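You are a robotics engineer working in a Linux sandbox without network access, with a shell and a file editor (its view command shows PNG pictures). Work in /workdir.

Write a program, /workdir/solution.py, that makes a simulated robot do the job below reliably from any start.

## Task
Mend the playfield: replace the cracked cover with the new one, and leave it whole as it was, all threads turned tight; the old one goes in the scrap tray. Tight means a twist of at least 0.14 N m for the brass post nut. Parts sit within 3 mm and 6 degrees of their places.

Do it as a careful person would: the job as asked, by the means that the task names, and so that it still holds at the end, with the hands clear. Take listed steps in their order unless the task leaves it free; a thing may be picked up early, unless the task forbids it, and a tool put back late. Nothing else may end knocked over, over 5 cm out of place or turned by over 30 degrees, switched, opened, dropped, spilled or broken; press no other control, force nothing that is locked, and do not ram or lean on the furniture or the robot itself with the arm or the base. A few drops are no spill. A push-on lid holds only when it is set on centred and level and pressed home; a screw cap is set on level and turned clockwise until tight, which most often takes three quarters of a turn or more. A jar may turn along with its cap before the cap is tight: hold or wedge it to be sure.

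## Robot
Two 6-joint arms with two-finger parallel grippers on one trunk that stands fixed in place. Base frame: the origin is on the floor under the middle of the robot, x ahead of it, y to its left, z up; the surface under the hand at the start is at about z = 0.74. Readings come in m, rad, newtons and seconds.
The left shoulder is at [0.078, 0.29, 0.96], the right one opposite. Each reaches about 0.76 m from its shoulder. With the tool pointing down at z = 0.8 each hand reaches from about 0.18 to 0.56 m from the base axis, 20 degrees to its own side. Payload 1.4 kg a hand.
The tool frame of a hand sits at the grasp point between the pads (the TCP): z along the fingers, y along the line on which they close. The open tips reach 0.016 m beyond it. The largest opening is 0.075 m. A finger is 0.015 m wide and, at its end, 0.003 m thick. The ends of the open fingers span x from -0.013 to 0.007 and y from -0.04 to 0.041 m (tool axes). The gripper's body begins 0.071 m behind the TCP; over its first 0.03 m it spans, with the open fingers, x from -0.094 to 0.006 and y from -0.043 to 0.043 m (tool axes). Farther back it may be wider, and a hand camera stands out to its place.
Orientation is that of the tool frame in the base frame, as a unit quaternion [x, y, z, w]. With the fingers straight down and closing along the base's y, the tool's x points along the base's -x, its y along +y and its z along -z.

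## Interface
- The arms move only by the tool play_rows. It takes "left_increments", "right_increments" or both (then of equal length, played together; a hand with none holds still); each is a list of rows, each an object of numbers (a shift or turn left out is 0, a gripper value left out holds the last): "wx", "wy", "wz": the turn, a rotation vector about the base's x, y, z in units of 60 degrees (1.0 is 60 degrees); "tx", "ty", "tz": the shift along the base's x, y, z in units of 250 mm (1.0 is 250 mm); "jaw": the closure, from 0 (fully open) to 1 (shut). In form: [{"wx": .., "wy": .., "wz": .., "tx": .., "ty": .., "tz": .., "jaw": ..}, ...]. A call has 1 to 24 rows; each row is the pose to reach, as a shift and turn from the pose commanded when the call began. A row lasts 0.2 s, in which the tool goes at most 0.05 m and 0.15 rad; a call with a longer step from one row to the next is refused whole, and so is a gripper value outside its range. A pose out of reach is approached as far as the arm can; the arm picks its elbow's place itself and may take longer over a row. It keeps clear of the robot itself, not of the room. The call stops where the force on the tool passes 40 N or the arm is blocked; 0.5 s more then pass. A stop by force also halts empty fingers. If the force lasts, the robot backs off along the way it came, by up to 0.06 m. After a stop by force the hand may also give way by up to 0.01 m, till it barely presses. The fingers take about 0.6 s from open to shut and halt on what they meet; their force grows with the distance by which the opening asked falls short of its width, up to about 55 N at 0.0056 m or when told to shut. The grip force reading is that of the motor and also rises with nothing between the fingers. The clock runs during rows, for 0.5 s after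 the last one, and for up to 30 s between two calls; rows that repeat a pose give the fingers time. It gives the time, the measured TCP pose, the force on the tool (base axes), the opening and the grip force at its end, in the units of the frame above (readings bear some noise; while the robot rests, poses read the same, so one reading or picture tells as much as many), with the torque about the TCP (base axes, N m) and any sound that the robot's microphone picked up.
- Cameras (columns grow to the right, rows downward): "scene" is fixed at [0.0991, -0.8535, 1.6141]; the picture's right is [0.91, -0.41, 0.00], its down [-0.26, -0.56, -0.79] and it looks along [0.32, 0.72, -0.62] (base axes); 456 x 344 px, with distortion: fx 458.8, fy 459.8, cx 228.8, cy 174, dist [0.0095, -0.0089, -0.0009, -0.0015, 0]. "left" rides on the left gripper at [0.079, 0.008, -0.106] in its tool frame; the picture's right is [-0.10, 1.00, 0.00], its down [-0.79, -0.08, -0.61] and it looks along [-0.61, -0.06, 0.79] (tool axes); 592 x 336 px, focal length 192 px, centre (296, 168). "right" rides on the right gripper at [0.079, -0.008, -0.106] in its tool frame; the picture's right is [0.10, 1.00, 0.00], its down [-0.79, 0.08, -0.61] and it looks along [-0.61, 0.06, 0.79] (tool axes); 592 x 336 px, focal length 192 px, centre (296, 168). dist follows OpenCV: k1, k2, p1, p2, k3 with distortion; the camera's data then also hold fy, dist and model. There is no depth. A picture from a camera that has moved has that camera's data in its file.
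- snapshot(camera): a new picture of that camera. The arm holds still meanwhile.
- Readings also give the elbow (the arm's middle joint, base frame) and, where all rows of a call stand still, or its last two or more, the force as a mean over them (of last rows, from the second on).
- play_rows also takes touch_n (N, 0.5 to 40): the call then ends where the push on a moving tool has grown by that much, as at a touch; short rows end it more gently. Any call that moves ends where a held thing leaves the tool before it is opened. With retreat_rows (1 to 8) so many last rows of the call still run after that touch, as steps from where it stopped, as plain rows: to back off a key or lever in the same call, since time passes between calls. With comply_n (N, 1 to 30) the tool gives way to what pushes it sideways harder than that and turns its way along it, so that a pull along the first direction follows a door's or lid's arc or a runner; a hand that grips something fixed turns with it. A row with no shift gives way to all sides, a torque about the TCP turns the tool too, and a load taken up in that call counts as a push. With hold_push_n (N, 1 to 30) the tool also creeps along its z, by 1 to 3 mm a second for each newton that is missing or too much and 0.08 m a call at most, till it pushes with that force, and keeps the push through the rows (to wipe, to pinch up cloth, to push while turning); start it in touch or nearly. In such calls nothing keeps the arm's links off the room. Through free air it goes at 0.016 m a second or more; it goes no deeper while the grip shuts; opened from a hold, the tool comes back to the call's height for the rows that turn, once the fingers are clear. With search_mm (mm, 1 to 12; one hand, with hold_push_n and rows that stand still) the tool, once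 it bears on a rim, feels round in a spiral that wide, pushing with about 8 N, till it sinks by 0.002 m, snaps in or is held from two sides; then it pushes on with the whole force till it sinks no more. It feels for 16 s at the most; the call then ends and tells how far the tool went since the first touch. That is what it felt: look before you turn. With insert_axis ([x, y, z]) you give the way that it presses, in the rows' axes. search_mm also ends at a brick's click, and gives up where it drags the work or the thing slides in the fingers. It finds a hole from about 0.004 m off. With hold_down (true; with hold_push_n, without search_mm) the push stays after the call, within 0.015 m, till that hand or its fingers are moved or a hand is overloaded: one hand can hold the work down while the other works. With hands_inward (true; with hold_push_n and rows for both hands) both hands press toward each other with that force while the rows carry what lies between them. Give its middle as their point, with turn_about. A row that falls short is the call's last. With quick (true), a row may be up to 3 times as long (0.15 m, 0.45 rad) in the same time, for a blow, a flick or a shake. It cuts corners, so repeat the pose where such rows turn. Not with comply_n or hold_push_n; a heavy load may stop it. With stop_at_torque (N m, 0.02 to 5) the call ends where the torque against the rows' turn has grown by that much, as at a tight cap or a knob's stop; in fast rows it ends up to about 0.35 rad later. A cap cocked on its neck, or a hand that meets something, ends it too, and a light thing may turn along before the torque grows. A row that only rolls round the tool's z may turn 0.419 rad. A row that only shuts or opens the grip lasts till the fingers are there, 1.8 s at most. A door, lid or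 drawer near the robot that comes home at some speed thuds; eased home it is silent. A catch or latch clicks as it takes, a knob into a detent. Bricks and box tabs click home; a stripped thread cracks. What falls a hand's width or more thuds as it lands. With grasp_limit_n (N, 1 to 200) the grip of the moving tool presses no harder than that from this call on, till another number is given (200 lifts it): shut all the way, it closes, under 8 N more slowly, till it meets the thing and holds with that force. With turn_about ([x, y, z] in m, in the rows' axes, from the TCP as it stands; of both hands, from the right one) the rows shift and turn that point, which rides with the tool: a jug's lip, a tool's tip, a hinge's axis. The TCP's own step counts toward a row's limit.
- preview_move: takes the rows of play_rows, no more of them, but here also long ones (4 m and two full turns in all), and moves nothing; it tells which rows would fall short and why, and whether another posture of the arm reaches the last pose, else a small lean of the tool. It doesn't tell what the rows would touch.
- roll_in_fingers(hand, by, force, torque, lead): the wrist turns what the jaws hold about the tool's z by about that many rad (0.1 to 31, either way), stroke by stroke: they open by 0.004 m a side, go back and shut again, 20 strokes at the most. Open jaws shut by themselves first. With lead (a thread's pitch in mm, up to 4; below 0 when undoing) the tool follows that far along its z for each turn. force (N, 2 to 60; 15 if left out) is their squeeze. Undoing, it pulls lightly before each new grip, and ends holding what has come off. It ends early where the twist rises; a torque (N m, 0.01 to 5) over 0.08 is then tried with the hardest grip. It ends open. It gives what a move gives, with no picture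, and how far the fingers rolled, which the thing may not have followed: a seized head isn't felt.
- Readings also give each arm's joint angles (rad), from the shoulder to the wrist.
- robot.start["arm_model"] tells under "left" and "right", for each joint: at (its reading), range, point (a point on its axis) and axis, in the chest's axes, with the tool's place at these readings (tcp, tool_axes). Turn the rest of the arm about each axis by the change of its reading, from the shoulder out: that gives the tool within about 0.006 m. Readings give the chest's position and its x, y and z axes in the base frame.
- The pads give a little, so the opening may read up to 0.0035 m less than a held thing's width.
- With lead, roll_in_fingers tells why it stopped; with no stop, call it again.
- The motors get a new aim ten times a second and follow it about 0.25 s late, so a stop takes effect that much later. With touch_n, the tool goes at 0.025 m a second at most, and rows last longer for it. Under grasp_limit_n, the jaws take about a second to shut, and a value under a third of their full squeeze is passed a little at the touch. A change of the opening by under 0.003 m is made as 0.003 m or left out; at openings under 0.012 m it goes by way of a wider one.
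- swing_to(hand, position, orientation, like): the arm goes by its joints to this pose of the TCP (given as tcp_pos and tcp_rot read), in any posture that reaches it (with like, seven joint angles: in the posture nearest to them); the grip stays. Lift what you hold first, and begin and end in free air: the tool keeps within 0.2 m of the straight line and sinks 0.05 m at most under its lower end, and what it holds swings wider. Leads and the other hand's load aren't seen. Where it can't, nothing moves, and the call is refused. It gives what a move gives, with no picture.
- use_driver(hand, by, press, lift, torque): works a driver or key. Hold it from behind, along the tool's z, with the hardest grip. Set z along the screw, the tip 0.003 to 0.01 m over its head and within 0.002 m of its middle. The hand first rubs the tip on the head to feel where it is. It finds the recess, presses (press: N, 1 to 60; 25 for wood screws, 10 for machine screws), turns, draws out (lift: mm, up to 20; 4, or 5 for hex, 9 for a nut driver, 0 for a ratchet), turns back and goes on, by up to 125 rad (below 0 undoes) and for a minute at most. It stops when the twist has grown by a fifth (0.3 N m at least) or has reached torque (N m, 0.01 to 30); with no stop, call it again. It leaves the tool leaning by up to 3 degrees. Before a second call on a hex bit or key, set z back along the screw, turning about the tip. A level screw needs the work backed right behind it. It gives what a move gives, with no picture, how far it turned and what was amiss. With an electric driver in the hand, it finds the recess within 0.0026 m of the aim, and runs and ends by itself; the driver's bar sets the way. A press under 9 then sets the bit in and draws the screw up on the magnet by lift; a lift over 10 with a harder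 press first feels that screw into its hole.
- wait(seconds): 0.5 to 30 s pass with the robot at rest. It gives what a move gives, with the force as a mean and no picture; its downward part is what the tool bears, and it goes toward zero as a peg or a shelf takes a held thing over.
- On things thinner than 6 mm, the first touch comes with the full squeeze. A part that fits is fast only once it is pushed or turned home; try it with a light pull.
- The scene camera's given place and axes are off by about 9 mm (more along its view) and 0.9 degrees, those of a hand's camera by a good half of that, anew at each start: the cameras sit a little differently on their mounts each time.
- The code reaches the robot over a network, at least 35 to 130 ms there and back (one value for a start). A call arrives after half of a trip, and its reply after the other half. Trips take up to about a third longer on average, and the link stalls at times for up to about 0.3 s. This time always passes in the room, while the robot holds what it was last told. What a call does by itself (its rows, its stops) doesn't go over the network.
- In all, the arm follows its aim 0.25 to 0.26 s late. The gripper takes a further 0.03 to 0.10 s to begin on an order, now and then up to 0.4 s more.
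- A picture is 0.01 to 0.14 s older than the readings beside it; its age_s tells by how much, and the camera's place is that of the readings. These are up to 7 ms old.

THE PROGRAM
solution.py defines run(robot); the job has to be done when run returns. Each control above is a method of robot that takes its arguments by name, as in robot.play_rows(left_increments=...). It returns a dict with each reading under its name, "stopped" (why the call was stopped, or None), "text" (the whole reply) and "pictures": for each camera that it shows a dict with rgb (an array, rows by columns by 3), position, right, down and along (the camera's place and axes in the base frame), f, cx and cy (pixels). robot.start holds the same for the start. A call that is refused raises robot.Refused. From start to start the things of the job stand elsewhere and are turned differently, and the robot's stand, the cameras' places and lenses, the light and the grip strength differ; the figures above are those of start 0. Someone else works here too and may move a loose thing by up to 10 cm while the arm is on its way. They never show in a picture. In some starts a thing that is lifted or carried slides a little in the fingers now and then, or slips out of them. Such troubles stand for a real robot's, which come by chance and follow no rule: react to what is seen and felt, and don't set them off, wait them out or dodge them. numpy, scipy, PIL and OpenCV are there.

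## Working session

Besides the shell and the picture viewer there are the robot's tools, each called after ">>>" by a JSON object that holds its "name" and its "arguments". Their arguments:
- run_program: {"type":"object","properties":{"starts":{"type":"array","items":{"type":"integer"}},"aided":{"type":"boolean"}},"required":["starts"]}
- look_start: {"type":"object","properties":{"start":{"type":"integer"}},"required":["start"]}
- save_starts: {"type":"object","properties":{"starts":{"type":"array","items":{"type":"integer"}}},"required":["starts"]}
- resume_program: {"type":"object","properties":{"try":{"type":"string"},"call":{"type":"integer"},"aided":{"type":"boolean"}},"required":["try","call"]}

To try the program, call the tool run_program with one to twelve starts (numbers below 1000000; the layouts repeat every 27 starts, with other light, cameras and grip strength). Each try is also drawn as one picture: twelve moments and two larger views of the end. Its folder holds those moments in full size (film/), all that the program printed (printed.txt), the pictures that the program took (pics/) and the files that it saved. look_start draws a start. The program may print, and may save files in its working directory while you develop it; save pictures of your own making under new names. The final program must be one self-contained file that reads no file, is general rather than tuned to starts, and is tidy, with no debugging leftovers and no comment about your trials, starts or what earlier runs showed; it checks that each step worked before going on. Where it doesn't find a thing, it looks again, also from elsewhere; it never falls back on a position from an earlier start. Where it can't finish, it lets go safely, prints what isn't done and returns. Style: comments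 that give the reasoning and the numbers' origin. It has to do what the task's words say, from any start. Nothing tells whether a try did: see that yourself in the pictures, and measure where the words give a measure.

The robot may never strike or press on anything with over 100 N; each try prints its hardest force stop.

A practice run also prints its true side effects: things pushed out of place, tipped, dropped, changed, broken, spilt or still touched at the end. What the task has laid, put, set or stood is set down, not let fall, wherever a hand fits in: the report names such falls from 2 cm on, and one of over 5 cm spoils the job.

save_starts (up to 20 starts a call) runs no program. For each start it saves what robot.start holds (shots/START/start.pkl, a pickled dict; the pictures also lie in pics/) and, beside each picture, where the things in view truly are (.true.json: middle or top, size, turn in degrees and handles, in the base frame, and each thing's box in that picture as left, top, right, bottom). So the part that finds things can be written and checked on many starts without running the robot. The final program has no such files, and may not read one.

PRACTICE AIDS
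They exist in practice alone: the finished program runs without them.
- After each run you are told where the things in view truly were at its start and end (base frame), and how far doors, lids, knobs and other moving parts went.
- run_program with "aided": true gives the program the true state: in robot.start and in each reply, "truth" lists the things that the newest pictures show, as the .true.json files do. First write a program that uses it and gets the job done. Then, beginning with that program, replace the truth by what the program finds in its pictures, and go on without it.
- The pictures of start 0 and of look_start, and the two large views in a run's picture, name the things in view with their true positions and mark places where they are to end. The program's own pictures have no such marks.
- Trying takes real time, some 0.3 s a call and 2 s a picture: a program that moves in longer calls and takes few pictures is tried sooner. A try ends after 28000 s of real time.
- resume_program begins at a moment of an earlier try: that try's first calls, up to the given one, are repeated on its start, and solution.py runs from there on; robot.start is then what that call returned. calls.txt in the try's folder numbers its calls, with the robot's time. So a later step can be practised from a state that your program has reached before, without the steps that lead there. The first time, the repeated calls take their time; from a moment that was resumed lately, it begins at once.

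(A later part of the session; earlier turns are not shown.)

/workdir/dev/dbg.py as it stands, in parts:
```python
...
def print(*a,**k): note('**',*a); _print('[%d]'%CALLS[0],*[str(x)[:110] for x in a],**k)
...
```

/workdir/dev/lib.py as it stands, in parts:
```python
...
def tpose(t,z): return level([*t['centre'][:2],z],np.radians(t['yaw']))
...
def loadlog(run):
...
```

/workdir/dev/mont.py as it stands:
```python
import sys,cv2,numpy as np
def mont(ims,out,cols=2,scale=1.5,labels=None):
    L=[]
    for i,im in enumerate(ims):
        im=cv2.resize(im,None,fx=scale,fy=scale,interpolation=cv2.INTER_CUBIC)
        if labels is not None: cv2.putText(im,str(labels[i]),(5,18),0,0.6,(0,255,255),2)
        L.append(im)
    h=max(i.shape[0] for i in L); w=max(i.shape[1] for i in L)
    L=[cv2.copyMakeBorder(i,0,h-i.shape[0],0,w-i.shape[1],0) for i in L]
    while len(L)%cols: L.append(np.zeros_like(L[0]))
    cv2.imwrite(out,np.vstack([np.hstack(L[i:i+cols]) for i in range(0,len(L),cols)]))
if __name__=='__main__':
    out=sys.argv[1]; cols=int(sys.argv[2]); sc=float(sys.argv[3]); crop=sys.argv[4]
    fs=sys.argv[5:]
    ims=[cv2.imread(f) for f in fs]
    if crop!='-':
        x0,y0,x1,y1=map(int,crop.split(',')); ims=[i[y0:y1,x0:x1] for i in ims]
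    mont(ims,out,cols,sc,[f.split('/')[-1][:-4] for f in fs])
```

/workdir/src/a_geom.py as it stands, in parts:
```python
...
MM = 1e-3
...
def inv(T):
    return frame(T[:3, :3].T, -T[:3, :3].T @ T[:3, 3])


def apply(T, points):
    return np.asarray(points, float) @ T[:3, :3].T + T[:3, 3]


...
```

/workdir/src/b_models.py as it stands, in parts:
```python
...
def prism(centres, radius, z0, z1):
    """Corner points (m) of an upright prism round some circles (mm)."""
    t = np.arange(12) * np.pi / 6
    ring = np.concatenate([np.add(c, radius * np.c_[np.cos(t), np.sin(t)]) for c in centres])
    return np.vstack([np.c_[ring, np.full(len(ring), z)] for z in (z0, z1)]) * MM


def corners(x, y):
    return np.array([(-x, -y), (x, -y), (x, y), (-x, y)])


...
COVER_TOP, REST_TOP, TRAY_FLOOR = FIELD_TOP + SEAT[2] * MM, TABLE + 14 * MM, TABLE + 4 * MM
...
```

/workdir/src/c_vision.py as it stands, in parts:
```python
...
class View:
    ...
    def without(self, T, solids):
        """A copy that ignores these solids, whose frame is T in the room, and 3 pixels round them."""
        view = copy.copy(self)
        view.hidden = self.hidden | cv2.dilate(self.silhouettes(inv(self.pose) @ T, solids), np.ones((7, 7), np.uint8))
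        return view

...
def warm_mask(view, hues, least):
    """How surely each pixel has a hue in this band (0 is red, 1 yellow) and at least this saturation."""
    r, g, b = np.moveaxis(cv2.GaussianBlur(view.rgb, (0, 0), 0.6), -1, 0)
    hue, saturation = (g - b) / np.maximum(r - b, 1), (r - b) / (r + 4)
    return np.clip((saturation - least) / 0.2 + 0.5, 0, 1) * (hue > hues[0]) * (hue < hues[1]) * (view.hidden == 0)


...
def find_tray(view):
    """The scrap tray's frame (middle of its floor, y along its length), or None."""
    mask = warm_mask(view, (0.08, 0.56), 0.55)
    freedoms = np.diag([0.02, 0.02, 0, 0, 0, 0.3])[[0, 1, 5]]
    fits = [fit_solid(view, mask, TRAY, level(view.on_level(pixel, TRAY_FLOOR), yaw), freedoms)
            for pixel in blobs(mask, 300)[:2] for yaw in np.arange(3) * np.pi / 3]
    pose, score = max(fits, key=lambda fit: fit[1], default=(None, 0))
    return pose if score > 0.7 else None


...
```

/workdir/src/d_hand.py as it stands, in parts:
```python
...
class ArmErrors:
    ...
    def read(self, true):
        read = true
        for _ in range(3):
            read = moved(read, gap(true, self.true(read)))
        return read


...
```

```bash
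cd /workdir; cat src/f_job.py; cat dev/dbg.py dev/main.py mk.sh
```

```text
# ---------------------------------------------------------------- what is in the way

class Room:
    """Convex solids round the things that a hand must not hit, by name."""

    def __init__(self):
        self.hulls = {}

    def put(self, name, pose, solids):
        self.hulls[name] = [ConvexHull(apply(pose, solid)) for solid in solids]

    def distance(self, points):
        return min((points @ hull.equations[:, :3].T + hull.equations[:, 3]).max(1).min()
                   for hulls in self.hulls.values() for hull in hulls)

    def ground(self, point, names):
        """Height of the table, or of the uppermost of these things, at this place."""
        return max((hull.max_bound[2] for name in names for hull in self.hulls.get(name, [])
                    if (hull.equations @ [*point[:2], hull.max_bound[2] - 0.5 * MM, 1]).max() < 0), default=TABLE)


def best(options):
    """Of (merit, cost, *plan), the plan with the most merit less cost; None if none has merit."""
    options = [option for option in options if option[0] > 0]
    return max(options, key=lambda option: option[0] - option[1])[2:] if options else None


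# ---------------------------------------------------------------- the job

# Places in the playfield's frame (mm). The nuts wait on its blue and red corners, a short
# and low way from their studs, or else on the table in front of it.
PARKING = [(-96, 45), (-72, -66), (-96, -12), (0, -125), (-60, -125)]
LOOKOUTS = [(-40, -20), (-60, -160), (-200, -60), (-180, 70), (70, 30), (90, -140), (200, 0), (-210, -190)]
# Grips across a cover, as point (mm) and heading in its frame: between its two long edges,
# which passes between the rest's rails, and from the pin's corner to the edge opposite.
COVER_GRIPS = [(point, np.radians(heading + turn))
               for point, heading in (((-8, -5), 99.2), ((-5.4, -23), 106)) for turn in (0, 180)]


def cover_grip(point, heading, lean):
    """Tool pose in a cover's frame; the tips reach 4 mm below its underside."""
    return grip_pose(np.r_[point, -7] * MM + tip_depth(lean) * UP, heading, lean)


class Job:
    """Each step first looks how things stand, so that it can simply be run again after a mishap."""

    def __init__(self, robot):
        self.robot = robot
        self.hands = self.left, self.right = Hand(robot, "left"), Hand(robot, "right")
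        self.hand = self.left  # the hand at work; the other one is parked
        self.room = Room()
        self.field = self.seat = None
        self.seen = {}  # last known poses: "tray", the "old" and "new" cover, and the loose nuts by their studs

    # -- getting about

    def spot(self, x, y):
        """The point on the playfield or the table at x, y (mm) in the playfield's frame."""
        point = apply(self.field, [x * MM, y * MM, 0])
        return np.r_[point[:2], self.room.ground(point, ["slab"])]

    def park(self):
        side = np.sign(self.hand.linkage.base[1])
        self.hand.travel(tool_pose([0.25, 0.33 * side, 0.96], 0, LEANS[0]), CLEAR + 0.04, FULL_OPENING)

    def use(self, hand):
        if hand is not self.hand:
            self.park()
            self.hand = hand
        return hand

    def merit(self, hand, grip, opening):
        """How well a hand gets at a pose: 1 with 0.2 rad left in each joint and 9 mm round the
        gripper, 0 with 0.05 rad or 1 mm. The tips' nearness to the ground below them is no fault."""
        room = (hand.room(grip, raised(grip, 0.035)) - 0.05) / 0.15
        if room <= 0:
            return room
        fingers, body = (apply(grip, points) for points in gripper_points(opening))
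        fingers[:, 2] = np.maximum(fingers[:, 2], self.room.ground(apply(grip, PAD), ["slab"]) + 0.01)
        free = min(self.room.distance(np.vstack([fingers, body])), body[:, 2].min() - TABLE)
        return min(1, room, (free - MM) / (8 * MM))

    def stances(self, hand, point, leans):
        """(cost, heading, lean) for a hand at this point: steep and straight ahead costs least."""
        out = hand.linkage.outward(point)
        return [(0.5 * abs(lean) + 0.15 * abs(turn) + 0.3 * (hand is not self.hand), out + turn, lean)
                for turn in np.radians(np.arange(-90, 91, 15)) for lean in leans]

    def lookouts(self, near):
        """(view, place) from 13 cm above the table: over near, then all round, then from the sides."""
        places = [near] + sorted((self.spot(*place) for place in LOOKOUTS), key=lambda place: norm(place - near))
        for turn, place in itertools.product((0, 0.8, -0.8), places):
            point = np.r_[place[:2], TABLE + 0.13]
            plan = best((self.merit(hand, pose, FULL_OPENING), 2 * lean + 0.4 * (hand is not self.hand), hand, pose)
                        for hand in self.hands for lean in LEANS
                        for pose in [grip_pose(point, hand.linkage.outward(point) + turn, lean)])
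            if plan:
                self.use(plan[0]).travel(plan[1], CLEAR, FULL_OPENING)
                yield self.hand.look(), place

    def lay(self, target, ground, opening):
        """Sets the held thing down with the tool over target. The last 2 mm press it on the ground."""
        hand = self.hand
        target = raised(target, ground - hand.bottom(target))
        hand.carry(raised(target, 0.012))
        hand.nudge(gap(raised(target, -2 * MM), hand.look().tool), 4 * MM, rest=1)
        pose = target @ hand.held
        hand.release(opening)
        return pose

    def recover(self, thing):
        """After a mishap the hand keeps what it still holds, or else opens; then it rises."""
        hand = self.hand
        if hand.held is not None:
            hand.jaws(0)
            if hand.opening() > 0.008:
                return hand.nudge(0.015 * UP, 5 * MM)
            self.seen[thing] = hand.pose() @ hand.held
        hand.release(min(max(hand.opening() + 0.012, NUT_OPENING), FULL_OPENING))

    # -- the start

    def find_playfield(self):
        """By the scene camera; should the arms hide it there, by the hands' cameras or with the arms aside."""
        def pictures():
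            yield from (self.robot.start["pictures"][camera] for camera in ("scene", "left", "right"))
            for self.hand in (self.right, self.left):
                self.park()
            yield self.robot.snapshot(camera="scene")["pictures"]["scene"]
        for picture in pictures():
            found = locate(View(picture), PLAYFIELD, np.array([0.45, 0.05, FIELD_TOP]), 0.3, 3 * MM, 60)
            if found is not None:
                return level([*found[:2, 3], FIELD_TOP], yaw_of(found))
        raise Failed("the playfield was not found")

    def survey(self):
        """Finds the playfield and gauges both hands by it. The playfield then defines the room's frame."""
        self.field = self.find_playfield()
        self.seen["old"] = self.seat = self.field @ frame(None, SEAT * MM)
        self.room.put("slab", self.field, [SLAB])
        self.room.put("fittings", self.field, FITTINGS + STUDS + [LEAFLET])
        for hand in self.hands:
            hand.field, pictures = self.field, [self.robot.start["pictures"][hand.side]]
            while not hand.calibrate(pictures):
                if len(pictures) > 4:
                    raise Failed(f"the {hand.side} camera does not show its fingers")
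                hand.nudge([0, 0, 0, 0, 0, 0.3 * (-1) ** len(pictures) * len(pictures)])
                pictures.append(self.robot.snapshot(camera=hand.side)["pictures"][hand.side])
            hand.anchor(hand.view(pictures[0]))
        return True

    def find_parts(self):
        """Nothing is taken apart before the tray and the new cover are known to be there."""
        self.use(self.right)
        self.find_tray(self.spot(200, 0))
        self.use(self.left)
        self.find_new_cover(np.r_[self.spot(-200, -30)[:2], REST_TOP])
        return True

    # -- nuts

    def loose_nuts(self, view):
        """Poses of the nuts that show in a picture, apart from those on the studs."""
        view, nuts = self.hand.past_load(view).without(self.field, STUDS), []
        bore = find_bore(view, self.seat[:3, 3] + BORE, 0.07)  # brass is too like the old cover for a blob
        if bore is not None and abs(self.room.ground(bore, ["fittings"]) - COVER_TOP) < MM:
            nuts.append(frame(None, bore - BORE))
        view = view.without(self.seen["old"], [COVER])
        mask = brass_mask(view)
        for pixel in blobs(mask, 30)[:12]:
            feet = [view.on_level(pixel, z + 8 * MM) - 8 * MM * UP for z in (TABLE, FIELD_TOP, COVER_TOP)]
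            fits = [fit_nut(view, mask, foot) for foot in feet
                    if abs(self.room.ground(foot, ["slab", "fittings"]) - foot[2]) < MM and self.within(foot)]
            pose, score = max(fits, key=lambda fit: fit[1], default=(None, 0))
            if score > 0.6 and all(norm(gap(pose, nut)[:3]) > 0.015 for nut in nuts):
                nuts.append(pose)
        return nuts

    def within(self, point):
        """In front of the leaflet and its pictures, and short of the other work on the table."""
        x, y, _ = apply(inv(self.field), point)
        return abs(x) < 0.36 and -0.3 < y < 0.14

    def other_nuts(self, post):
        return [self.seen[other] for other in (FAR, NEAR) if other != post and other in self.seen]

    def find_nut(self, post):
        """Looks for this stud's nut, starting where it was last seen; the other is noted as in the way."""
        near = self.seen[post][:3, 3]
        others = self.other_nuts(post)
        for view, _ in self.lookouts(near):
            seen = self.loose_nuts(view)
            mine = [nut for nut in seen if all(norm(gap(nut, other)[:3]) > 0.015 for other in others)]
            if mine:
                self.seen[post] = min(mine, key=lambda nut: norm(nut[:3, 3] - near))
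                self.room.put("nuts", np.eye(4), [apply(nut, NUT) for nut in seen + others if nut is not self.seen[post]])
                return self.seen[post]
        raise Failed("a nut was not found")

    def take_nut(self, post, hand, heading, lean):
        def grip(view):
            foot = self.seen[post][:3, 3]
            bore = find_bore(view, foot + BORE, 0.01)
            if bore is None:
                raise Failed("a nut is not where it was")
            self.seen[post] = frame(None, bore - BORE)
            return nut_grip(bore - BORE, heading, lean)
        self.use(hand).travel(nut_grip(self.seen[post][:3, 3] + 0.035 * UP, heading, lean), CLEAR, NUT_OPENING)
        hand.approach(grip, (0.014, 0), 2 * MM)
        hand.jaws(0, grasp_limit_n=30)
        if not holds_nut(hand):
            raise Failed("the fingers missed a nut")
        view = hand.look(learn=False)
        grip(view)
        hand.held, hand.shape = inv(view.tool) @ self.seen[post], NUT
        hand.held[1, 3] = 0  # the jaws have centred it

    def fetch_nut(self, post, leans):
        """Takes this stud's nut up in the left hand, at one of these leans."""
        foot = self.find_nut(post)[:3, 3]
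        plan = best((self.merit(self.left, nut_grip(foot, heading, lean), NUT_OPENING), cost, self.left, heading, lean)
                    for cost, heading, lean in self.stances(self.left, foot, leans))
        if plan is None:
            raise Failed("a nut cannot be reached")
        self.take_nut(post, *plan)

    def park_nut(self, post):
        """Stands the held nut on the nearest free parking place, and tells whether it is then seen there."""
        hand = self.hand
        nut = hand.goal() @ hand.held
        lean = np.arccos(-hand.held[2, 2])
        others = [other[:3, 3] for other in self.other_nuts(post)]
        self.room.put("nuts", np.eye(4), [NUT + other for other in others])
        feet = [foot for foot in (self.spot(*place) for place in PARKING) if all(norm(foot - o) > 0.04 for o in others)]
        plan = best((self.merit(hand, nut_grip(foot, heading, lean), NUT_OPENING), cost + 8 * norm(foot - nut[:3, 3]), foot, heading)
                    for foot in feet for cost, heading, _ in self.stances(hand, foot, [lean]))
        if plan is None:
            raise Failed("no place was found for a nut")
        self.seen[post] = self.lay(nut_grip(*plan, lean), plan[0][2], NUT_OPENING)
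        return find_bore(hand.look(), self.seen[post][:3, 3] + BORE, 0.01) is not None

    def wrench(self, post):
        return Wrench(self.left, apply(self.seat, np.r_[HOLES[post], 0] * MM))

    def take_nut_off(self, post):
        if self.hand.held is None:
            wrench = self.wrench(post)
            self.use(self.left)
            self.seen.setdefault(post, frame(None, wrench.foot))
            rise = wrench.look_over(*np.linspace(wrench.left, wrench.right, 3))
            if rise is None:
                self.fetch_nut(post, LEANS)
            else:
                wrench.undo(np.clip(rise, 0, THREAD))
        return self.park_nut(post)

    def start_nut(self, wrench):
        """Sets the held nut on the stud's tip and turns it till the thread has caught."""
        hand, above = self.hand, STUD_HEIGHT + 5 * MM
        for ahead in (0, 3 * MM, -6 * MM):  # the camera judges least well how far forward the nut sits
            hand.held = moved(hand.held, ahead * np.array([np.cos(wrench.lean), 0, -np.sin(wrench.lean)]))
            hand.carry(wrench.pose(wrench.left, above))
            hand.approach(lambda view: wrench.pose(wrench.left, above), (), 1.2 * MM)
            hand.nudge((THREAD - 3 * MM - above) * UP, 3 * MM, rest=1)
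            if wrench.catches():
                return True
        return False

    def put_nut_on(self, post):
        wrench = self.wrench(post)
        if self.hand.held is not None:
            self.park_nut(post)
        self.use(self.left)
        rise = wrench.look_over(*np.linspace(wrench.right, wrench.left, 3))
        if rise is None:
            self.fetch_nut(post, [wrench.lean])
            caught = self.start_nut(wrench)
        else:
            wrench.straddle(wrench.left, THREAD - 3 * MM)
            caught = wrench.catches()
            if not caught:
                self.hand.held, self.hand.shape = inv(wrench.pose(0, 0)) @ frame(None, wrench.foot), NUT
        if not caught:
            raise Failed("a nut's thread does not catch")
        wrench.run_down()
        rise = wrench.look_over((wrench.left + wrench.right) / 2, wrench.left)
        if rise is not None and rise > THREAD / 2:
            wrench.look_over(wrench.right)
            wrench.undo(rise)
            raise Failed("a nut sticks on its thread")
        wrench.tighten()
        self.seen.pop(post)
        return True

    # -- covers

    def find_tray(self, near):
        for view, _ in self.lookouts(near):
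            if self.see_tray(view):
                return
        raise Failed("the scrap tray was not found")

    def see_tray(self, view):
        tray = find_tray(self.hand.past_load(view))
        if tray is not None:
            self.seen["tray"] = tray
            self.room.put("tray", tray, TRAY_WALLS)
        return tray is not None

    def find_cover(self, kinds, near):
        """kinds: (outline, height of the ground) for each way in which the cover may lie."""
        for view, place in self.lookouts(near):
            for outline, z in sorted(kinds, key=lambda kind: abs(kind[1] - near[2])):
                cover = locate(view, outline, np.r_[place[:2], z + COVER_THICK], 0.14, 1.4 * MM, 40)
                if cover is not None and self.within(cover[:3, 3]):
                    return cover
        raise Failed("a cover was not found")

    def find_new_cover(self, near):
        self.seen["new"] = self.find_cover([(NEW_COVER, z) for z in (TABLE, REST_TOP, FIELD_TOP, COVER_TOP - COVER_THICK)], near)
        self.room.put("cover", self.seen["new"], [COVER])
        if abs(self.seen["new"][2, 3] - REST_TOP - COVER_THICK) < 5 * MM and tilt_of(self.seen["new"]) < 0.05:
            self.room.put("rest", level([*self.seen["new"][:2, 3], REST_TOP + COVER_THICK], yaw_of(self.seen["new"])), RAILS)

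    def take_cover(self, outline, cover, places):
        """Picks a cover up in a grip with which the hand can also lay it at one of these poses."""
        def options():
            for hand, (point, heading), lean in itertools.product(self.hands, COVER_GRIPS, LEANS):
                grip = cover_grip(point, heading, lean)
                merit = self.merit(hand, cover @ grip, COVER_OPENING)
                if merit > 0:
                    merit = min(merit, max(self.merit(hand, place @ grip, LET_GO) for place in places))
                yield merit, lean + 0.1 * (hand is not self.hand), hand, grip

        def follow(view):
            nonlocal cover
            found = refit(view, outline, cover)
            if found is None or norm(gap(found, cover)[:3]) > 0.012:
                raise Failed("a cover is not where it was")
            cover = found
            return cover @ grip
        plan = best(options())
        if plan is None:
            raise Failed("a cover cannot be reached")
        hand, grip = plan
        self.use(hand).travel(raised(cover @ grip, 0.04), CLEAR, COVER_OPENING)
        hand.approach(follow, (0.014, 0), 2.5 * MM)
        hand.jaws(0, grasp_limit_n=20)
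        if not 0.03 < hand.opening() < 0.058:
            raise Failed("the fingers missed a cover")
        hand.held, hand.shape = inv(grip), COVER
        hand.nudge(0.018 * UP, 4 * MM)
        self.see_held(outline, hand.look())

    def see_held(self, outline, view):
        """Notes how the cover now sits in the fingers."""
        cover = refit(view, outline, view.tool @ self.hand.held, (5 * MM, 0.15))
        if cover is not None:
            self.hand.held = inv(view.tool) @ cover
        return cover is not None

    def beds(self):
        """The old cover's poses in the tray, 6 mm off its middle, which centres the fingers."""
        return [self.seen["tray"] @ level([0, 0, COVER_THICK], yaw) @ frame(None, [6 * MM, 0, 0]) for yaw in (0, np.pi)]

    def scrap_old_cover(self):
        if self.hand.held is None:
            self.find_tray(self.seen["tray"][:3, 3])
            kinds = [(SCRAPPED_COVER, TRAY_FLOOR)] + [(OLD_COVER, z) for z in (TABLE, FIELD_TOP, COVER_TOP - COVER_THICK)]
            self.seen["old"] = self.find_cover(kinds, self.seen["old"][:3, 3] - COVER_THICK * UP)
            if np.all(np.abs(apply(inv(self.seen["tray"]) @ self.seen["old"], COVER)) < [0.06, 0.09, 0.014]):
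                return True
            self.take_cover(OLD_COVER, self.seen["old"], self.beds())
        hand = self.hand
        for above in (True, False):  # the tray is judged best from right above it, and may have been moved
            plan = best((self.merit(hand, bed @ inv(hand.held), LET_GO), 0, bed @ inv(hand.held)) for bed in self.beds())
            if plan is None:
                raise Failed("the scrap tray cannot be reached")
            if above:
                hand.carry(raised(plan[0], 0.05))
                view = hand.look()
                self.see_held(OLD_COVER, view)
                if not self.see_tray(view):
                    raise Failed("the scrap tray is not where it was")
        self.seen["old"] = self.lay(plan[0], TRAY_FLOOR, LET_GO)
        return False

    def seated(self, cover):
        """Well within the 3 mm and 6 degrees that the task allows."""
        error = gap(cover, self.seat)
        return norm(error[:2]) < 2.5 * MM and abs(error[2]) < 2.2 * MM and norm(error[3:]) < np.radians(2.5)

    def fit_new_cover(self):
        if self.hand.held is None:
            self.find_new_cover(self.seen["new"][:3, 3] - COVER_THICK * UP)
            if self.seated(self.seen["new"]):
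                return True
            self.room.put("cover", self.seen["new"], [])
            self.take_cover(NEW_COVER, self.seen["new"], [self.seat])
        hand, above = self.hand, STUD_HEIGHT + COVER_THICK + 4 * MM

        def over_studs(view):
            if not self.see_held(NEW_COVER, view):
                raise Failed("the new cover does not show in the fingers")
            return raised(self.seat, above) @ inv(hand.held)
        hand.carry(raised(self.seat, above + 3 * MM) @ inv(hand.held))
        hand.approach(over_studs, (), 0.9 * MM)
        hand.nudge(-(above + 1.5 * MM) * UP, 3 * MM, rest=1)
        view = hand.look(learn=False)
        over_studs(view)
        self.seen["new"] = view.tool @ hand.held
        if self.seen["new"][2, 3] > COVER_TOP + 5 * MM:
            raise Failed("the new cover does not go over the studs")
        hand.release(LET_GO)
        return False

    # -- the whole

    def achieve(self, step, thing=None):
        """Runs a step, which handles this thing, till it tells that it is done."""
        for _ in range(10):
            try:
                if step():
                    return True
            except Failed as trouble:
                print("Trying again:", trouble)
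                self.recover(thing)
        return False


def work(robot):
    job = Job(robot)
    steps = [("find the playfield", job.survey), ("find the tray and the new cover", job.find_parts),
             ("take off the near nut", lambda: job.take_nut_off(NEAR), NEAR),
             ("take off the far nut", lambda: job.take_nut_off(FAR), FAR),
             ("scrap the old cover", job.scrap_old_cover, "old"), ("fit the new cover", job.fit_new_cover, "new"),
             ("put on the far nut", lambda: job.put_nut_on(FAR), FAR),
             ("put on the near nut", lambda: job.put_nut_on(NEAR), NEAR)]
    for k, (_, *step) in enumerate(steps):
        if not job.achieve(*step):
            print("Not done:", ", ".join(name for name, *_ in steps[k:]))
            break
    job.park()


import pickle, time, traceback
np.set_printoptions(precision=1, suppress=True, linewidth=170)
LOG=[]; TAG=['']; CALLS=[0,0]; TRACE=[]; JOB=[None]
def fmt(x):
    if isinstance(x,(float,np.floating)): return '%.3f'%x
    return str(x)
def note(*a): TRACE.append('[%d t%.0f] '%tuple(CALLS)+' '.join(map(fmt,a)))
_print=print
def print(*a,**k): note('**',*a); _print('[%d]'%CALLS[0],*[str(x)[:110] for x in a],**k)
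_look=Hand.look
def _l(self,learn=True):
    v=_look(self,learn)
    LOG.append(dict(side=self.side,t=self.reply['time'],rgb=cv2.imencode('.png',v.rgb.astype(np.uint8))[1],pose=v.pose,tool=v.tool,read=v.read,mount=self.mount,field=self.field,w=self.opening(),truth=getattr(self.robot,'truth',None),held=self.held,shape=self.shape,cam=dict(f=v.focal[0],fy=v.focal[1],cx=v.centre[0]+.5,cy=v.centre[1]+.5),call=CALLS[0],n=v.fix.count if v.fix else 0,tag=TAG[0],seen=dict(JOB[0].seen)))
    if not v.fix: note('  (no anchor)')
    return v
Hand.look=_l
def dump():
    pickle.dump(LOG,open('log.pkl','wb')); open('trace.txt','w').write('\n'.join(TRACE)+'\n'); pickle.dump(STATES,open('states.pkl','wb'))
class Spy:
    def __init__(s,r): s._r=r; s.start=r.start; s.Refused=r.Refused; s.truth=r.start.get('truth')
    def __getattr__(s,n):
        f=getattr(s._r,n)
        def g(**k):
            r=f(**k); CALLS[0]+=1; CALLS[1]=r.get('time',CALLS[1])
            if r.get('stopped') or 'out of reach' in r['text'] or 'sound' in r['text']: note('!!',n,[l[:120] for l in r['text'].split('\n') if not l.startswith(('left_','right_','time','chest')) and 'joints allow' not in l])
            if r.get('truth'): s.truth=r['truth']
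            return r
        return g
def infield(T): return (apply(inv(JOB[0].field),T[:3,3] if np.ndim(T)==2 else T)/MM).round(0)
def show(r):
    if isinstance(r,np.ndarray) and r.shape==(4,4): return '%s tilt %.0f'%(infield(r),np.degrees(tilt_of(r)))
    if isinstance(r,float): return '%.1fmm'%(r*1e3)
    return r if isinstance(r,(bool,np.bool_,type(None))) else ''
def trace(cls,*names,enter=False):
    for n in names:
        def mk(f,n):
            def g(self,*a,**k):
                if enter: TAG[0]=n; note('>>',n,*[x for x in a if isinstance(x,(int,str))])
                r=f(self,*a,**k)
                if not enter: note('  ',n,show(r))
                return r
            return g
        setattr(cls,n,mk(getattr(cls,n),n))
def after(cls,n,fn):
    f=getattr(cls,n)
    def g(self,*a,**k):
        r=f(self,*a,**k); fn(self,r,*a); return r
    setattr(cls,n,g)
trace(Job,'survey','find_parts','take_nut_off','scrap_old_cover','fit_new_cover','put_nut_on',enter=True)
trace(Job,'find_nut','park_nut','find_cover','lay')
trace(Wrench,'look_over','catches')
after(Job,'__init__',lambda s,r,*a: JOB.__setitem__(0,s))
after(Wrench,'__init__',lambda s,r,*a: note('   wrench',np.degrees([s.lean,s.right,s.left])))
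after(Wrench,'drag',lambda s,r,*a: note('   drag',r[0],'w',s.hand.opening()))
after(Hand,'calibrate',lambda s,r,*a: note('   calibrate',r,gap(s.mount,s.given_mount)[:3]/MM))
after(Job,'take_nut',lambda s,r,*a: note('   take_nut',s.hand.side,np.degrees(a[2:]),'held',s.hand.held[:3,3]/MM,'w',s.hand.opening()))
after(Job,'take_cover',lambda s,r,*a: note('   take_cover',s.hand.side,'lean %.0f'%np.degrees(np.arccos(-s.hand.pose()[2,2])),'held',s.hand.held[:3,3]/MM,'w',s.hand.opening()))
after(Job,'see_tray',lambda s,r,*a: note('   tray',r and (infield(s.seen['tray']),round(np.degrees(yaw_of(inv(s.field)@s.seen['tray'])))%180)))
after(Job,'see_held',lambda s,r,*a: note('   held',r,s.hand.held[:3,3]/MM,np.degrees(rotvec(s.hand.held[:3,:3]))))
_ap=Hand.approach
def _a(s,find,h,tol):
    E=[]
    def f(v):
        T=find(v); E.append(gap(T,v.tool)[:3]/MM); return T
    try: return _ap(s,f,h,tol)
    finally: note('   approach',*E)
Hand.approach=_a
_cu=Wrench.comes_up
PULLS=[]
def _c(s):
    z=s.hand.reading()[2,3]; r=_cu(s); PULLS.append(round((s.hand.reading()[2,3]-z)*1e3,1))
    if r or TAG[0]=='put_nut_on': note('   pulls',len(PULLS),PULLS[-4:],max(PULLS[:-1],default=0)); PULLS.clear()
    return r
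Wrench.comes_up=_c
STATES={}
def pack(job):
    hs=[({k:v for k,v in h.__dict__.items() if k not in ('robot','linkage','errors')},dict(h.linkage.__dict__),{k:v for k,v in h.errors.__dict__.items() if k!='linkage'}) for h in job.hands]
    for h in hs: h[0]['reply']={k:v for k,v in h[0]['reply'].items() if k not in('pictures','truth','arm_model')}
    return pickle.dumps(dict(hands=hs,hand=job.hands.index(job.hand),rest={k:v for k,v in job.__dict__.items() if k not in('robot','hands','left','right','hand','room')},hulls={k:[h.points for h in v] for k,v in job.room.hulls.items()},call=CALLS[0]))
def unpack(blob,robot):
    S=pickle.loads(blob); job=Job.__new__(Job); job.robot=robot; hs=[]
    for a,b,c in S['hands']:
        h=Hand.__new__(Hand); h.__dict__.update(a); h.robot=robot; h.linkage=Linkage.__new__(Linkage); h.linkage.__dict__.update(b)
        h.errors=ArmErrors(h.linkage); h.errors.__dict__.update(c); hs.append(h)
    job.hands=job.left,job.right=tuple(hs); job.hand=hs[S['hand']]; job.__dict__.update(S['rest']); job.room=Room()
    for k,v in S['hulls'].items(): job.room.put(k,np.eye(4),v)
    JOB[0]=job; CALLS[0]=S['call']; return job
_ach=Job.achieve
def _ac(s,step,thing=None):
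    def st():
        STATES[CALLS[0]]=pack(s); return step()
    return _ach(s,st,thing)
Job.achieve=_ac
def run(robot):
    try: work(Spy(robot))
    except Exception: _print(traceback.format_exc()[-600:])
    dump()
#!/bin/bash
cat src/[a-y]_*.py dev/dbg.py $@ > solution.py; python3 -m py_compile solution.py
```

View /workdir/start0/pics/000_scene.png

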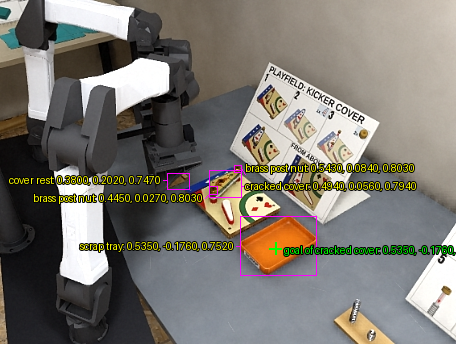

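```bash
cd /workdir; cat runs/014_start7/trace.txt | cut -c1-170 | head -150; cat dev/lib.py dev/show.py dev/nutpics.py dev/moves.py
```

```text
[0 t0] >> survey
[0 t0]    calibrate True [-5.8 -2.5 10.1]
[0 t0]    calibrate True [ 0.2 -2.7 -4.3]
[0 t0] >> find_parts
[3 t7]    tray (array([200.,  -1., -20.]), 1)
[6 t14]    find_cover [-181.  -97.   -7.] tilt 1
[6 t14] >> take_nut_off 2
[6 t14]    wrench [  10.  -125.7   74.3]
[12 t26]    look_over 0.3mm
[14 t27]    approach [ 0.9 -1.3 -1.8]
[47 t125]    pulls 11 [np.float64(1.3), np.float64(1.0), np.float64(0.8), np.float64(11.7)] 1.400
[52 t134]    lay [-72. -66.   0.] tilt 0
[53 t134]    park_nut True
[53 t134] >> take_nut_off 0
[53 t134]    wrench [  10.  -113.8   86.2]
[59 t145]    look_over 0.2mm
[61 t147]    approach [-0.4 -0.8 -1.4]
[94 t244]    pulls 11 [np.float64(1.1), np.float64(1.2), np.float64(1.2), np.float64(10.7)] 1.400
[99 t252]    lay [-96.  45.   0.] tilt 0
[100 t252]    park_nut True
[100 t252] >> scrap_old_cover
[103 t260]    tray (array([200.,  -2., -20.]), 0)
[106 t267]    find_cover [-35.   6.  31.] tilt 0
[112 t273]    approach [  1.5  -1.  -37.5] [ -0.8   0.9 -16.4] [1.  0.1 0.6]
[114 t277] !! play_rows ['stopped in row 5 (left hand): the held thing left the tool; the commanded pose is now the measured one']
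[114 t277] ** Trying again: the left arm stopped: stopped in row 5 (left hand): the held thing left the tool; the commanded pose is now the measured one
[116 t279] >> scrap_old_cover
[118 t283]    held False [-2.2 -8.7 13.2] [116.6 -99.3 -36.8]
[118 t283]    tray (array([177., -31., -20.]), 53)
[120 t289]   (no anchor)
[123 t293]    lay [173. -36. -17.] tilt 0
[123 t293] >> scrap_old_cover
[126 t301]    tray (array([193., -18., -20.]), 2)
[137 t335]    find_cover [-34.   6.  31.] tilt 1
[143 t345]    approach [  1.1  -0.2 -41.8] [  0.6   0.5 -12.4] [-0.5  1.  -0.9]
[146 t348]    held True [-2.5 -9.  12.3] [ 119.8 -102.3  -32.8]
[146 t348]    take_cover left lean 30 held [-2.5 -9.  12.3] w 0.044
[148 t353]    held True [-2.5 -9.  12.3] [ 119.7 -102.3  -32.8]
[148 t353]    tray (array([191., -29., -20.]), 1)
[153 t359]    lay [197. -29. -17.] tilt 0
[153 t359] >> scrap_old_cover
[156 t367]    tray (array([193., -18., -20.]), 1)
[158 t368]    find_cover [201. -29. -18.] tilt 1
[158 t368] >> fit_new_cover
[161 t376]    find_cover [-180.  -96.   -9.] tilt 1
[167 t381]    approach [ -1.1   1.3 -39.8] [ -0.2  -0.5 -14. ] [-0.1 -0.5  0.1]
[170 t385]    held True [-3.  -9.   9.2] [ 132.3 -111.9  -11.6]
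[170 t385]    take_cover left lean 10 held [-3.  -9.   9.2] w 0.044
[172 t389]    held True [-3.  -9.   9.1] [ 132.3 -112.   -11.9]
[174 t390]    held True [-3.  -9.   9.2] [ 132.3 -111.9  -11.8]
[174 t390]    approach [-0.4 -1.1 -3.8] [-0.7  0.5 -0.2]
[176 t393]    held True [-3.  -9.   9.2] [ 132.3 -111.9  -11.7]
[178 t395] >> fit_new_cover
[180 t397]    find_cover [-35.   5.  32.] tilt 0
[180 t397] >> put_nut_on 0
[180 t397]    wrench [  10.  -113.8   86.2]
[186 t412]    look_over None
[188 t416]    find_nut [-96.  46.   0.] tilt 0
[194 t420]    approach [ -0.8   0.7 -35.6] [  1.1  -0.  -13.9] [ 0.1  0.1 -0.8]
[196 t421]    take_nut left [ 5.6 10. ] held [ 2.3  0.  20.2] w 0.019
[200 t426]    approach [-0.6 -1.4 -1. ] [ 0.2 -0.5 -0.2]
[203 t433]    pulls 1 [np.float64(1.1)] 0
[203 t433]    catches True
[228 t527]    look_over 0.4mm
[232 t529]    approach [ 0.6  0.4 -2.1] [ 0.7  0.3 -0.6]
[239 t536]    drag 0.050 w 0.034
[248 t547]    drag 0.222 w 0.019
[250 t549] >> put_nut_on 2
[250 t549]    wrench [  10.  -125.7   74.3]
[256 t562]    look_over None
[258 t566]    find_nut [-70. -63.   0.] tilt 0
[264 t570]    approach [  0.3  -0.1 -35.1] [  1.   -0.8 -15.6] [-1.  -0.1  0.4]
[266 t571]    take_nut left [-20.2  10. ] held [ 0.5  0.  19.6] w 0.019
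[268 t575]    approach [-1.   0.  -0.7]
[271 t582]    pulls 1 [np.float64(1.2)] 0
[271 t582]    catches True
[273 t589] !! play_rows ['stopped in row 4 (left hand): the held thing left the tool; the commanded pose is now the measured one']
[273 t589] ** Trying again: the left arm stopped: stopped in row 4 (left hand): the held thing left the tool; the commanded pose is now the measured one
[275 t591] >> put_nut_on 2
[275 t591]    wrench [  10.  -125.7   74.3]
[281 t604]    look_over None
[283 t608]    find_nut [-32. -23.  32.] tilt 0
[289 t615]    approach [ -0.6   0.6 -35.2] [  1.2  -0.8 -14.4] [-0.8  0.1 -0.7]
[291 t617]    take_nut left [ 8.2 10. ] held [ 1.4  0.  19.7] w 0.018
[293 t620]    approach [-0.3 -1.1  0.6]
[297 t628]    pulls 1 [np.float64(10.7)] 0
[297 t628]    catches False
[300 t634]    approach [-0.7 -0.7 -0.8]
[304 t642]    pulls 1 [np.float64(5.3)] 0
[304 t642]    catches True
[306 t651] ** Trying again: the fingers lost the nut on its stud
[308 t654] >> put_nut_on 2
[308 t654]    wrench [  10.  -125.7   74.3]
[314 t662]    look_over None
[322 t673]    find_nut [  1. -69.   0.] tilt 0
[324 t679]    approach
[324 t679] ** Trying again: a nut is not where it was
[326 t681] >> put_nut_on 2
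[326 t681]    wrench [  10.  -125.7   74.3]
[332 t691]    look_over None
[334 t695]    find_nut [  1. -69.   0.] tilt 0
[336 t698]    approach
[336 t698] ** Trying again: a nut is not where it was
[338 t700] >> put_nut_on 2
[338 t700]    wrench [  10.  -125.7   74.3]
[344 t710]    look_over None
[346 t714]    find_nut [  1. -69.   0.] tilt 0
[348 t717]    approach
[348 t717] ** Trying again: a nut is not where it was
[350 t720] >> put_nut_on 2
[350 t720]    wrench [  10.  -125.7   74.3]
[356 t729]    look_over None
[358 t733]    find_nut [  1. -69.   0.] tilt 0
[360 t736]    approach
[360 t736] ** Trying again: a nut is not where it was
[362 t738] >> put_nut_on 2
[362 t738]    wrench [  10.  -125.7   74.3]
[368 t748]    look_over None
[370 t752]    find_nut [  1. -69.   0.] tilt 0
[372 t755]    approach
[372 t755] ** Trying again: a nut is not where it was
[374 t758] >> put_nut_on 2
[374 t758]    wrench [  10.  -125.7   74.3]
[380 t768]    look_over None
[382 t772]    find_nut [  1. -69.   0.] tilt 0
[384 t775]    approach
[384 t775] ** Trying again: a nut is not where it was
[386 t777] >> put_nut_on 2
[386 t777]    wrench [  10.  -125.7   74.3]
[392 t787]    look_over None
[394 t791]    find_nut [  1. -69.   0.] tilt 0
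[396 t794]    approach
[396 t794] ** Trying again: a nut is not where it was
[398 t797] >> put_nut_on 2
[398 t797]    wrench [  10.  -125.7   74.3]
[404 t806]    look_over None
[406 t810]    find_nut [  1. -69.   0.] tilt 0
[408 t814]    approach
[408 t814] ** Trying again: a nut is not where it was
[410 t816] ** Not done: put on the near nut
import glob,pickle,json,sys
import numpy as np
exec(''.join(open(f).read() for f in sorted(glob.glob('/workdir/src/[a-y]_*.py'))))
np.set_printoptions(precision=1, suppress=True, linewidth=170)
sys.path.insert(0,'/workdir/dev')
from mont import mont
def start(n): return pickle.load(open(f'/workdir/shots/{n}/start.pkl','rb'))
def truth(n):
    out={}
    for c in ('scene','left','right'):
        for t in json.load(open(f'/workdir/shots/{n}/pics/000_{c}.true.json'))['things']:
            if 'centre' in t: out.setdefault(t['name'],t)
    return out
def tpose(t,z): return level([*t['centre'][:2],z],np.radians(t['yaw']))
def tfield(n): return tpose(truth(n)['cracked cover'],.796)@frame(None,-SEAT*MM)
def loadlog(run):
    L=pickle.load(open(f'/workdir/runs/{run}/log.pkl','rb')); n=int(run.split('start')[1].split('_')[0])
    F=tfield(n%27)
    if F is None:
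        t=[t for t in L[0]['truth'] if t['name']=='cracked cover'][0]; F=tpose(t,.796)@frame(None,-SEAT*MM)
    for l in L:
        if l['rgb'].ndim<3: l['rgb']=cv2.imdecode(l['rgb'],1)
        v=View.__new__(View); v.rgb=l['rgb'].astype(np.float32); v.pose=l['pose']; v.tool=l['tool']; v.read=l['read']
        pic=l.get('cam') or start(n)['pictures'][l['side']]
        v.focal=np.array([pic['f'],pic.get('fy',pic['f'])]); v.centre=np.array([pic['cx'],pic['cy']])-.5
        v.hidden=np.zeros(v.rgb.shape[:2],np.uint8); l['view']=v.without(v.tool,gripper_solids(l['w']))
        l['W']=W=l['field']@inv(F)
        l['nuts']=[(apply(W,t['centre']),t['tilt'],t['yaw']) for t in l['truth'] or [] if t['name']=='brass post nut']
    return L
# usage: show.py run cols scale crop call...   (looks nearest to these calls; a:b = range)
exec(open('/workdir/dev/lib.py').read())
L=pickle.load(open(glob.glob(f'/workdir/runs/{sys.argv[1]}/log.pkl')[0],'rb'))
sel=[]
for a in sys.argv[5:]:
    if ':' in a: lo,hi=map(int,a.split(':')); sel+=[l for l in L if lo<=l['call']<=hi]
    else: sel.append(min(L,key=lambda l:abs(l['call']-int(a))))
ims=[(cv2.imdecode(l['rgb'],1) if l['rgb'].ndim<3 else l['rgb'])[...,::-1].copy() for l in sel]
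if sys.argv[4]!='-':
    x0,y0,x1,y1=map(int,sys.argv[4].split(',')); ims=[i[y0:y1,x0:x1] for i in ims]
mont(ims,'/workdir/v/a.png',int(sys.argv[2]),float(sys.argv[3]),[l['call'] for l in sel])
# usage: nutpics.py run:call[-call] ...  crops round every loose nut
exec(open('/workdir/dev/lib.py').read())
ims=[];lab=[];C={}
for a in sys.argv[1:]:
    run,c=a.split(':'); lo,hi=(list(map(int,c.split('-')))*2)[:2] if '-' not in c else map(int,c.split('-'))
    L=C.setdefault(run,loadlog(run))
    for l in L:
        if not lo<=l['call']<=hi: continue
        v=l['view']
        for c,tilt,yaw in l['nuts']:
            f=apply(inv(l['field']),c)/MM
            if min(norm(f[:2]-POSTS[k]) for k in (0,2))<3 or not v.shows(v.project(c)): continue
            p=v.project(c); r=.022/apply(inv(v.pose),c)[2]*v.focal[0]
            M=np.array([[60/r,0,60-p[0]*60/r],[0,60/r,60-p[1]*60/r]])
            ims.append(cv2.warpAffine(l['rgb'][...,::-1],M,(120,120),flags=cv2.INTER_CUBIC)); lab.append('%d/%d'%(l['call'],tilt))
mont(ims[:40],'/workdir/v/a.png',10,1.15,lab[:40]); print(len(ims))
# where loose things truly were, whenever that changes
exec(open('/workdir/dev/lib.py').read())
for run in sys.argv[2:]:
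    L=loadlog(run); last={}
    for l in L:
        for name in sys.argv[1].split(','):
            cur=sorted([(*(apply(inv(l['field'])@l['W'],t['centre'])/MM).round().astype(int).tolist(),int(t['yaw']),int(t['tilt'])) for t in l['truth'] or [] if name in t['name'] and 'centre' in t])
            key=[c[:3]+c[4:] for c in cur]
            if cur and (name not in last or any(all(np.abs(np.subtract(k,o)).max()>2 for o in last[name]) for k in key)):
                print(run[4:],l['call'],name,cur,'tcp',(apply(inv(l['field']),l['tool'][:3,3])/MM).round())
                last[name]=key
```

```bash
cd /workdir; ls runs/014_start7 runs/014_start7/* | head -40; sed -n 110,120p runs/014_start7/calls.txt | cut -c1-220; python3 - <<'E'
exec(open('/workdir/dev/lib.py').read())
L=loadlog('014_start7')
for l in L:
    if 108<=l['call']<=126: print(l['call'],round(l['t'],1),l['w'],(apply(inv(l['field']),l['tool'][:3,3])/MM).round())
E
python3 dev/moves.py 'brass' 013_start10 | cut -c1-150; nproc
```

```text
runs/014_start7/calls.txt
runs/014_start7/film.png
runs/014_start7/log.pkl
runs/014_start7/printed.txt
runs/014_start7/solution.py
runs/014_start7/states.pkl
runs/014_start7/trace.txt

runs/014_start7:
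calls.txt
film
film.png
log.pkl
pics
printed.txt
solution.py
states.pkl
trace.txt

runs/014_start7/film:
00_0s.png
01_27s.png
02_68s.png
03_94s.png
04_141s.png
05_177s.png
06_256s.png
07_328s.png
08_461s.png
09_575s.png
10_755s.png
11_821s.png

runs/014_start7/pics:
000_left.json
000_left.png
000_right.json
000_right.png
000_scene.json
000_scene.png
110 271.5 s snapshot
111 272.7 s play_rows
112 272.8 s snapshot
113 275.0 s play_rows
114 276.6 s play_rows
115 277.3 s play_rows
116 278.6 s play_rows
117 283.4 s play_rows
118 283.5 s snapshot
119 288.9 s play_rows
120 289.0 s snapshot
108 270.2 0.066 [-43.  -6.  78.]
110 271.4 0.066 [-41.  -4.  57.]
112 272.7 0.066 [-43.  -5.  40.]
118 283.4 0.0 [196. -15.  42.]
120 288.9 0.0 [168. -24.   7.]
126 301.4 0.0751 [182. -31. 118.]
start10 3 brass [(-52, 61, 39, -78, 0), (-17, -48, 39, -78, 0), (560, -19, -9, -78, 0)] tcp [-29. -22. 124.]
start10 46 brass [(-52, 61, 39, -78, 0), (-2, -122, -4, -145, 1), (560, -19, -9, -78, 0)] tcp [  -3. -124.    8.]
start10 50 brass [(-52, 61, 39, -78, 0), (-2, -121, -17, -145, 0), (560, -19, -9, -78, 0)] tcp [  -2. -123.   23.]
start10 108 brass [(-2, -121, -17, -145, 0), (48, -125, -17, -98, 0), (560, -19, -9, -78, 0)] tcp [  44. -127.    9.]
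start10 112 brass [(-2, -121, -17, -145, 0), (56, -117, -17, -101, 0), (560, -19, -9, -78, 0)] tcp [  43. -126.   24.]
start10 180 brass [(-48, 54, 55, -26, 0), (-2, -121, -17, -145, 0)] tcp [-49.  53.  69.]
start10 182 brass [(-49, 52, 45, -25, 3), (-2, -121, -17, -145, 0)] tcp [-49.  52.  58.]
2
```

```bash
cd /workdir; cat dev/t10.py; python3 dev/t10.py 014_start0 014_start10 014_start7; sed -i 's/^TRAY = np.vstack(.*$/TRAY = prism(corners(45, 75), 10, -4, 21)/' src/b_models.py; grep -n '^TRAY' src/b_models.py; python3 dev/t10.py 014_start0 014_start10 014_start7
```

```text
exec(open('/workdir/dev/lib.py').read())
ims=[]
for run in sys.argv[1:]:
    L=loadlog(run)
    for l in L:
        if l['tag']!='scrap_old_cover' or l['held'] is None or l['w']<.03 or apply(inv(l['field']),l['tool'][:3,3])[0]<.12: continue
        t=[t for t in l['truth'] if t['name']=='scrap tray'][0]; T=l['W']@tpose(t,TRAY_FLOOR)
        v=l['view'].without(l['tool']@l['held'],[l['shape']]); f=find_tray(v)
        print(run,l['call'],l['n'],f is not None and (inv(T)@f)[:2,3]/MM)
        im=l['rgb'][...,::-1].copy(); im[v.hidden>0]//=2
        for P,col in ((T,(0,255,0)),(f,(255,0,255))):
            if P is not None: cv2.polylines(im,[cv2.convexHull(v.project(apply(P,TRAY)).round().astype(np.int32))],True,col,1)
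        ims.append(im[:260,120:480])
mont(ims,'/workdir/v/a.png',3,1.2)
014_start0 133 203 [-2.1  1.5]
014_start0 135 167 [0.6 0.7]
014_start10 138 189 [-10.    3.5]
014_start10 140 85 False
014_start7 148 202 [-2.1 -8.8]
014_start7 150 140 [-30.1  -6.3]
103:TRAY = prism(corners(45, 75), 10, -4, 21)
104:TRAY_WALLS = [prism(corners(51, 81)[[k - 1, k]], 4, -4, 21) for k in range(4)]
014_start0 133 203 [-2.6  8. ]
014_start0 135 167 [-1.   8.3]
014_start10 138 189 [-2.5  2.6]
014_start10 140 85 False
014_start7 148 202 [-1.9 -4.9]
014_start7 150 140 [-29.6  -4.1]
```

View /workdir/v/a.png

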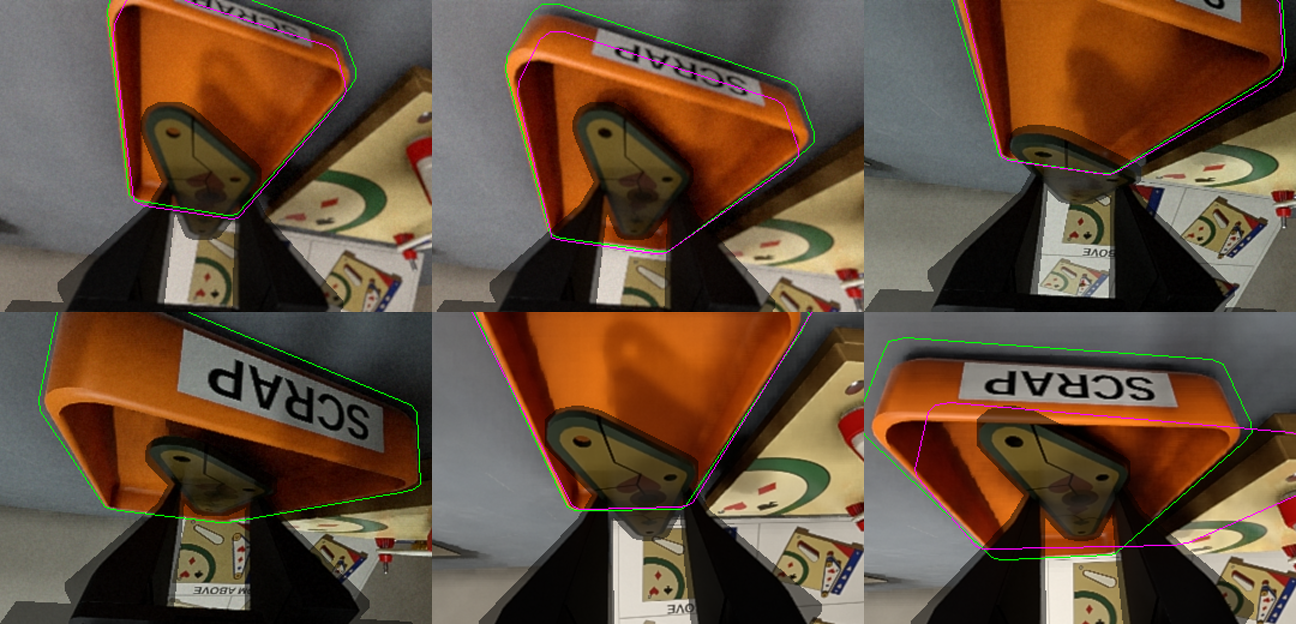

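```bash
cd /workdir; python3 - <<'E'
import re
p='src/b_models.py'; s=open(p).read()
s=s.replace("TRAY = prism(corners(45, 75), 10, -4, 21)","TRAY = np.vstack([prism(corners(45, 75), *part) for part in ((10, 18, 21), (7, -3, 18))])")
open(p,'w').write(s)
p='src/c_vision.py'; s=open(p).read()
s=s.replace("""    mask = warm_mask(view, (0.08, 0.56), 0.55)
    freedoms""","""    mask = warm_mask(view, (0.08, 0.56), 0.55)
    patches = cv2.findContours((mask > 0.9).astype(np.uint8), cv2.RETR_EXTERNAL, cv2.CHAIN_APPROX_SIMPLE)[0]
    if patches:  # its white label and what lies in it count as tray
        cv2.fillConvexPoly(mask, cv2.convexHull(max(patches, key=cv2.contourArea)), 1)
    freedoms""")
open(p,'w').write(s)
E
python3 dev/t10.py 014_start0 014_start10 014_start7
cat > dev/t11.py <<'E'
# tray fits in all logged looks
exec(open('/workdir/dev/lib.py').read())
for run in sys.argv[1:]:
    L=loadlog(run); out=[]
    for l in L:
        ts=[t for t in l['truth'] or [] if t['name']=='scrap tray']
        if not ts or l['tag'] not in('scrap_old_cover','find_parts'): continue
        T=l['W']@tpose(ts[0],TRAY_FLOOR); v=l['view']
        if l['held'] is not None: v=v.without(l['tool']@l['held'],[l['shape']])
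        f=find_tray(v)
        out.append('%d:%s'%(l['call'],'-' if f is None else ((inv(T)@f)[:2,3]/MM).round().astype(int)))
    print(run,*out)
E
python3 dev/t11.py 014_start0 014_start10 014_start7
```

```text
014_start0 133 203 [-0.5  2.7]
014_start0 135 167 [-0.3  0.2]
014_start10 138 189 [ 0.  -1.6]
014_start10 140 85 False
014_start7 148 202 [-2.7 -9.9]
014_start7 150 140 False
014_start0 3:[-2 -2] 6:[-2  2] 118:[-1  0] 121:[-4  3] 124:- 126:- 128:- 131:- 133:[0 3] 135:[0 0] 140:[-2 -1] 142:[-1 -1]
014_start10 3:[-1 -1] 6:[-3  0] 123:[-1 -2] 126:[-3  2] 129:- 131:- 133:- 136:- 138:[ 0 -2] 140:- 145:[-25  28] 147:[ 0 -2] 149:- 151:[-2  1] 153:[-19  22]
014_start7 3:[-1  1] 6:[-38   3] 103:[-1  1] 106:[-4  3] 108:- 110:- 112:- 118:[-10 -35] 120:[1 3] 126:[-1  2] 128:[-1  2] 130:[-1  0] 133:[-2  4] 135:[-3  2] 137:[-4  4] 139:- 141:- 143:- 146:- 148:[ -3 -10] 150:- 156:[-1  1] 158:[0 0]
```

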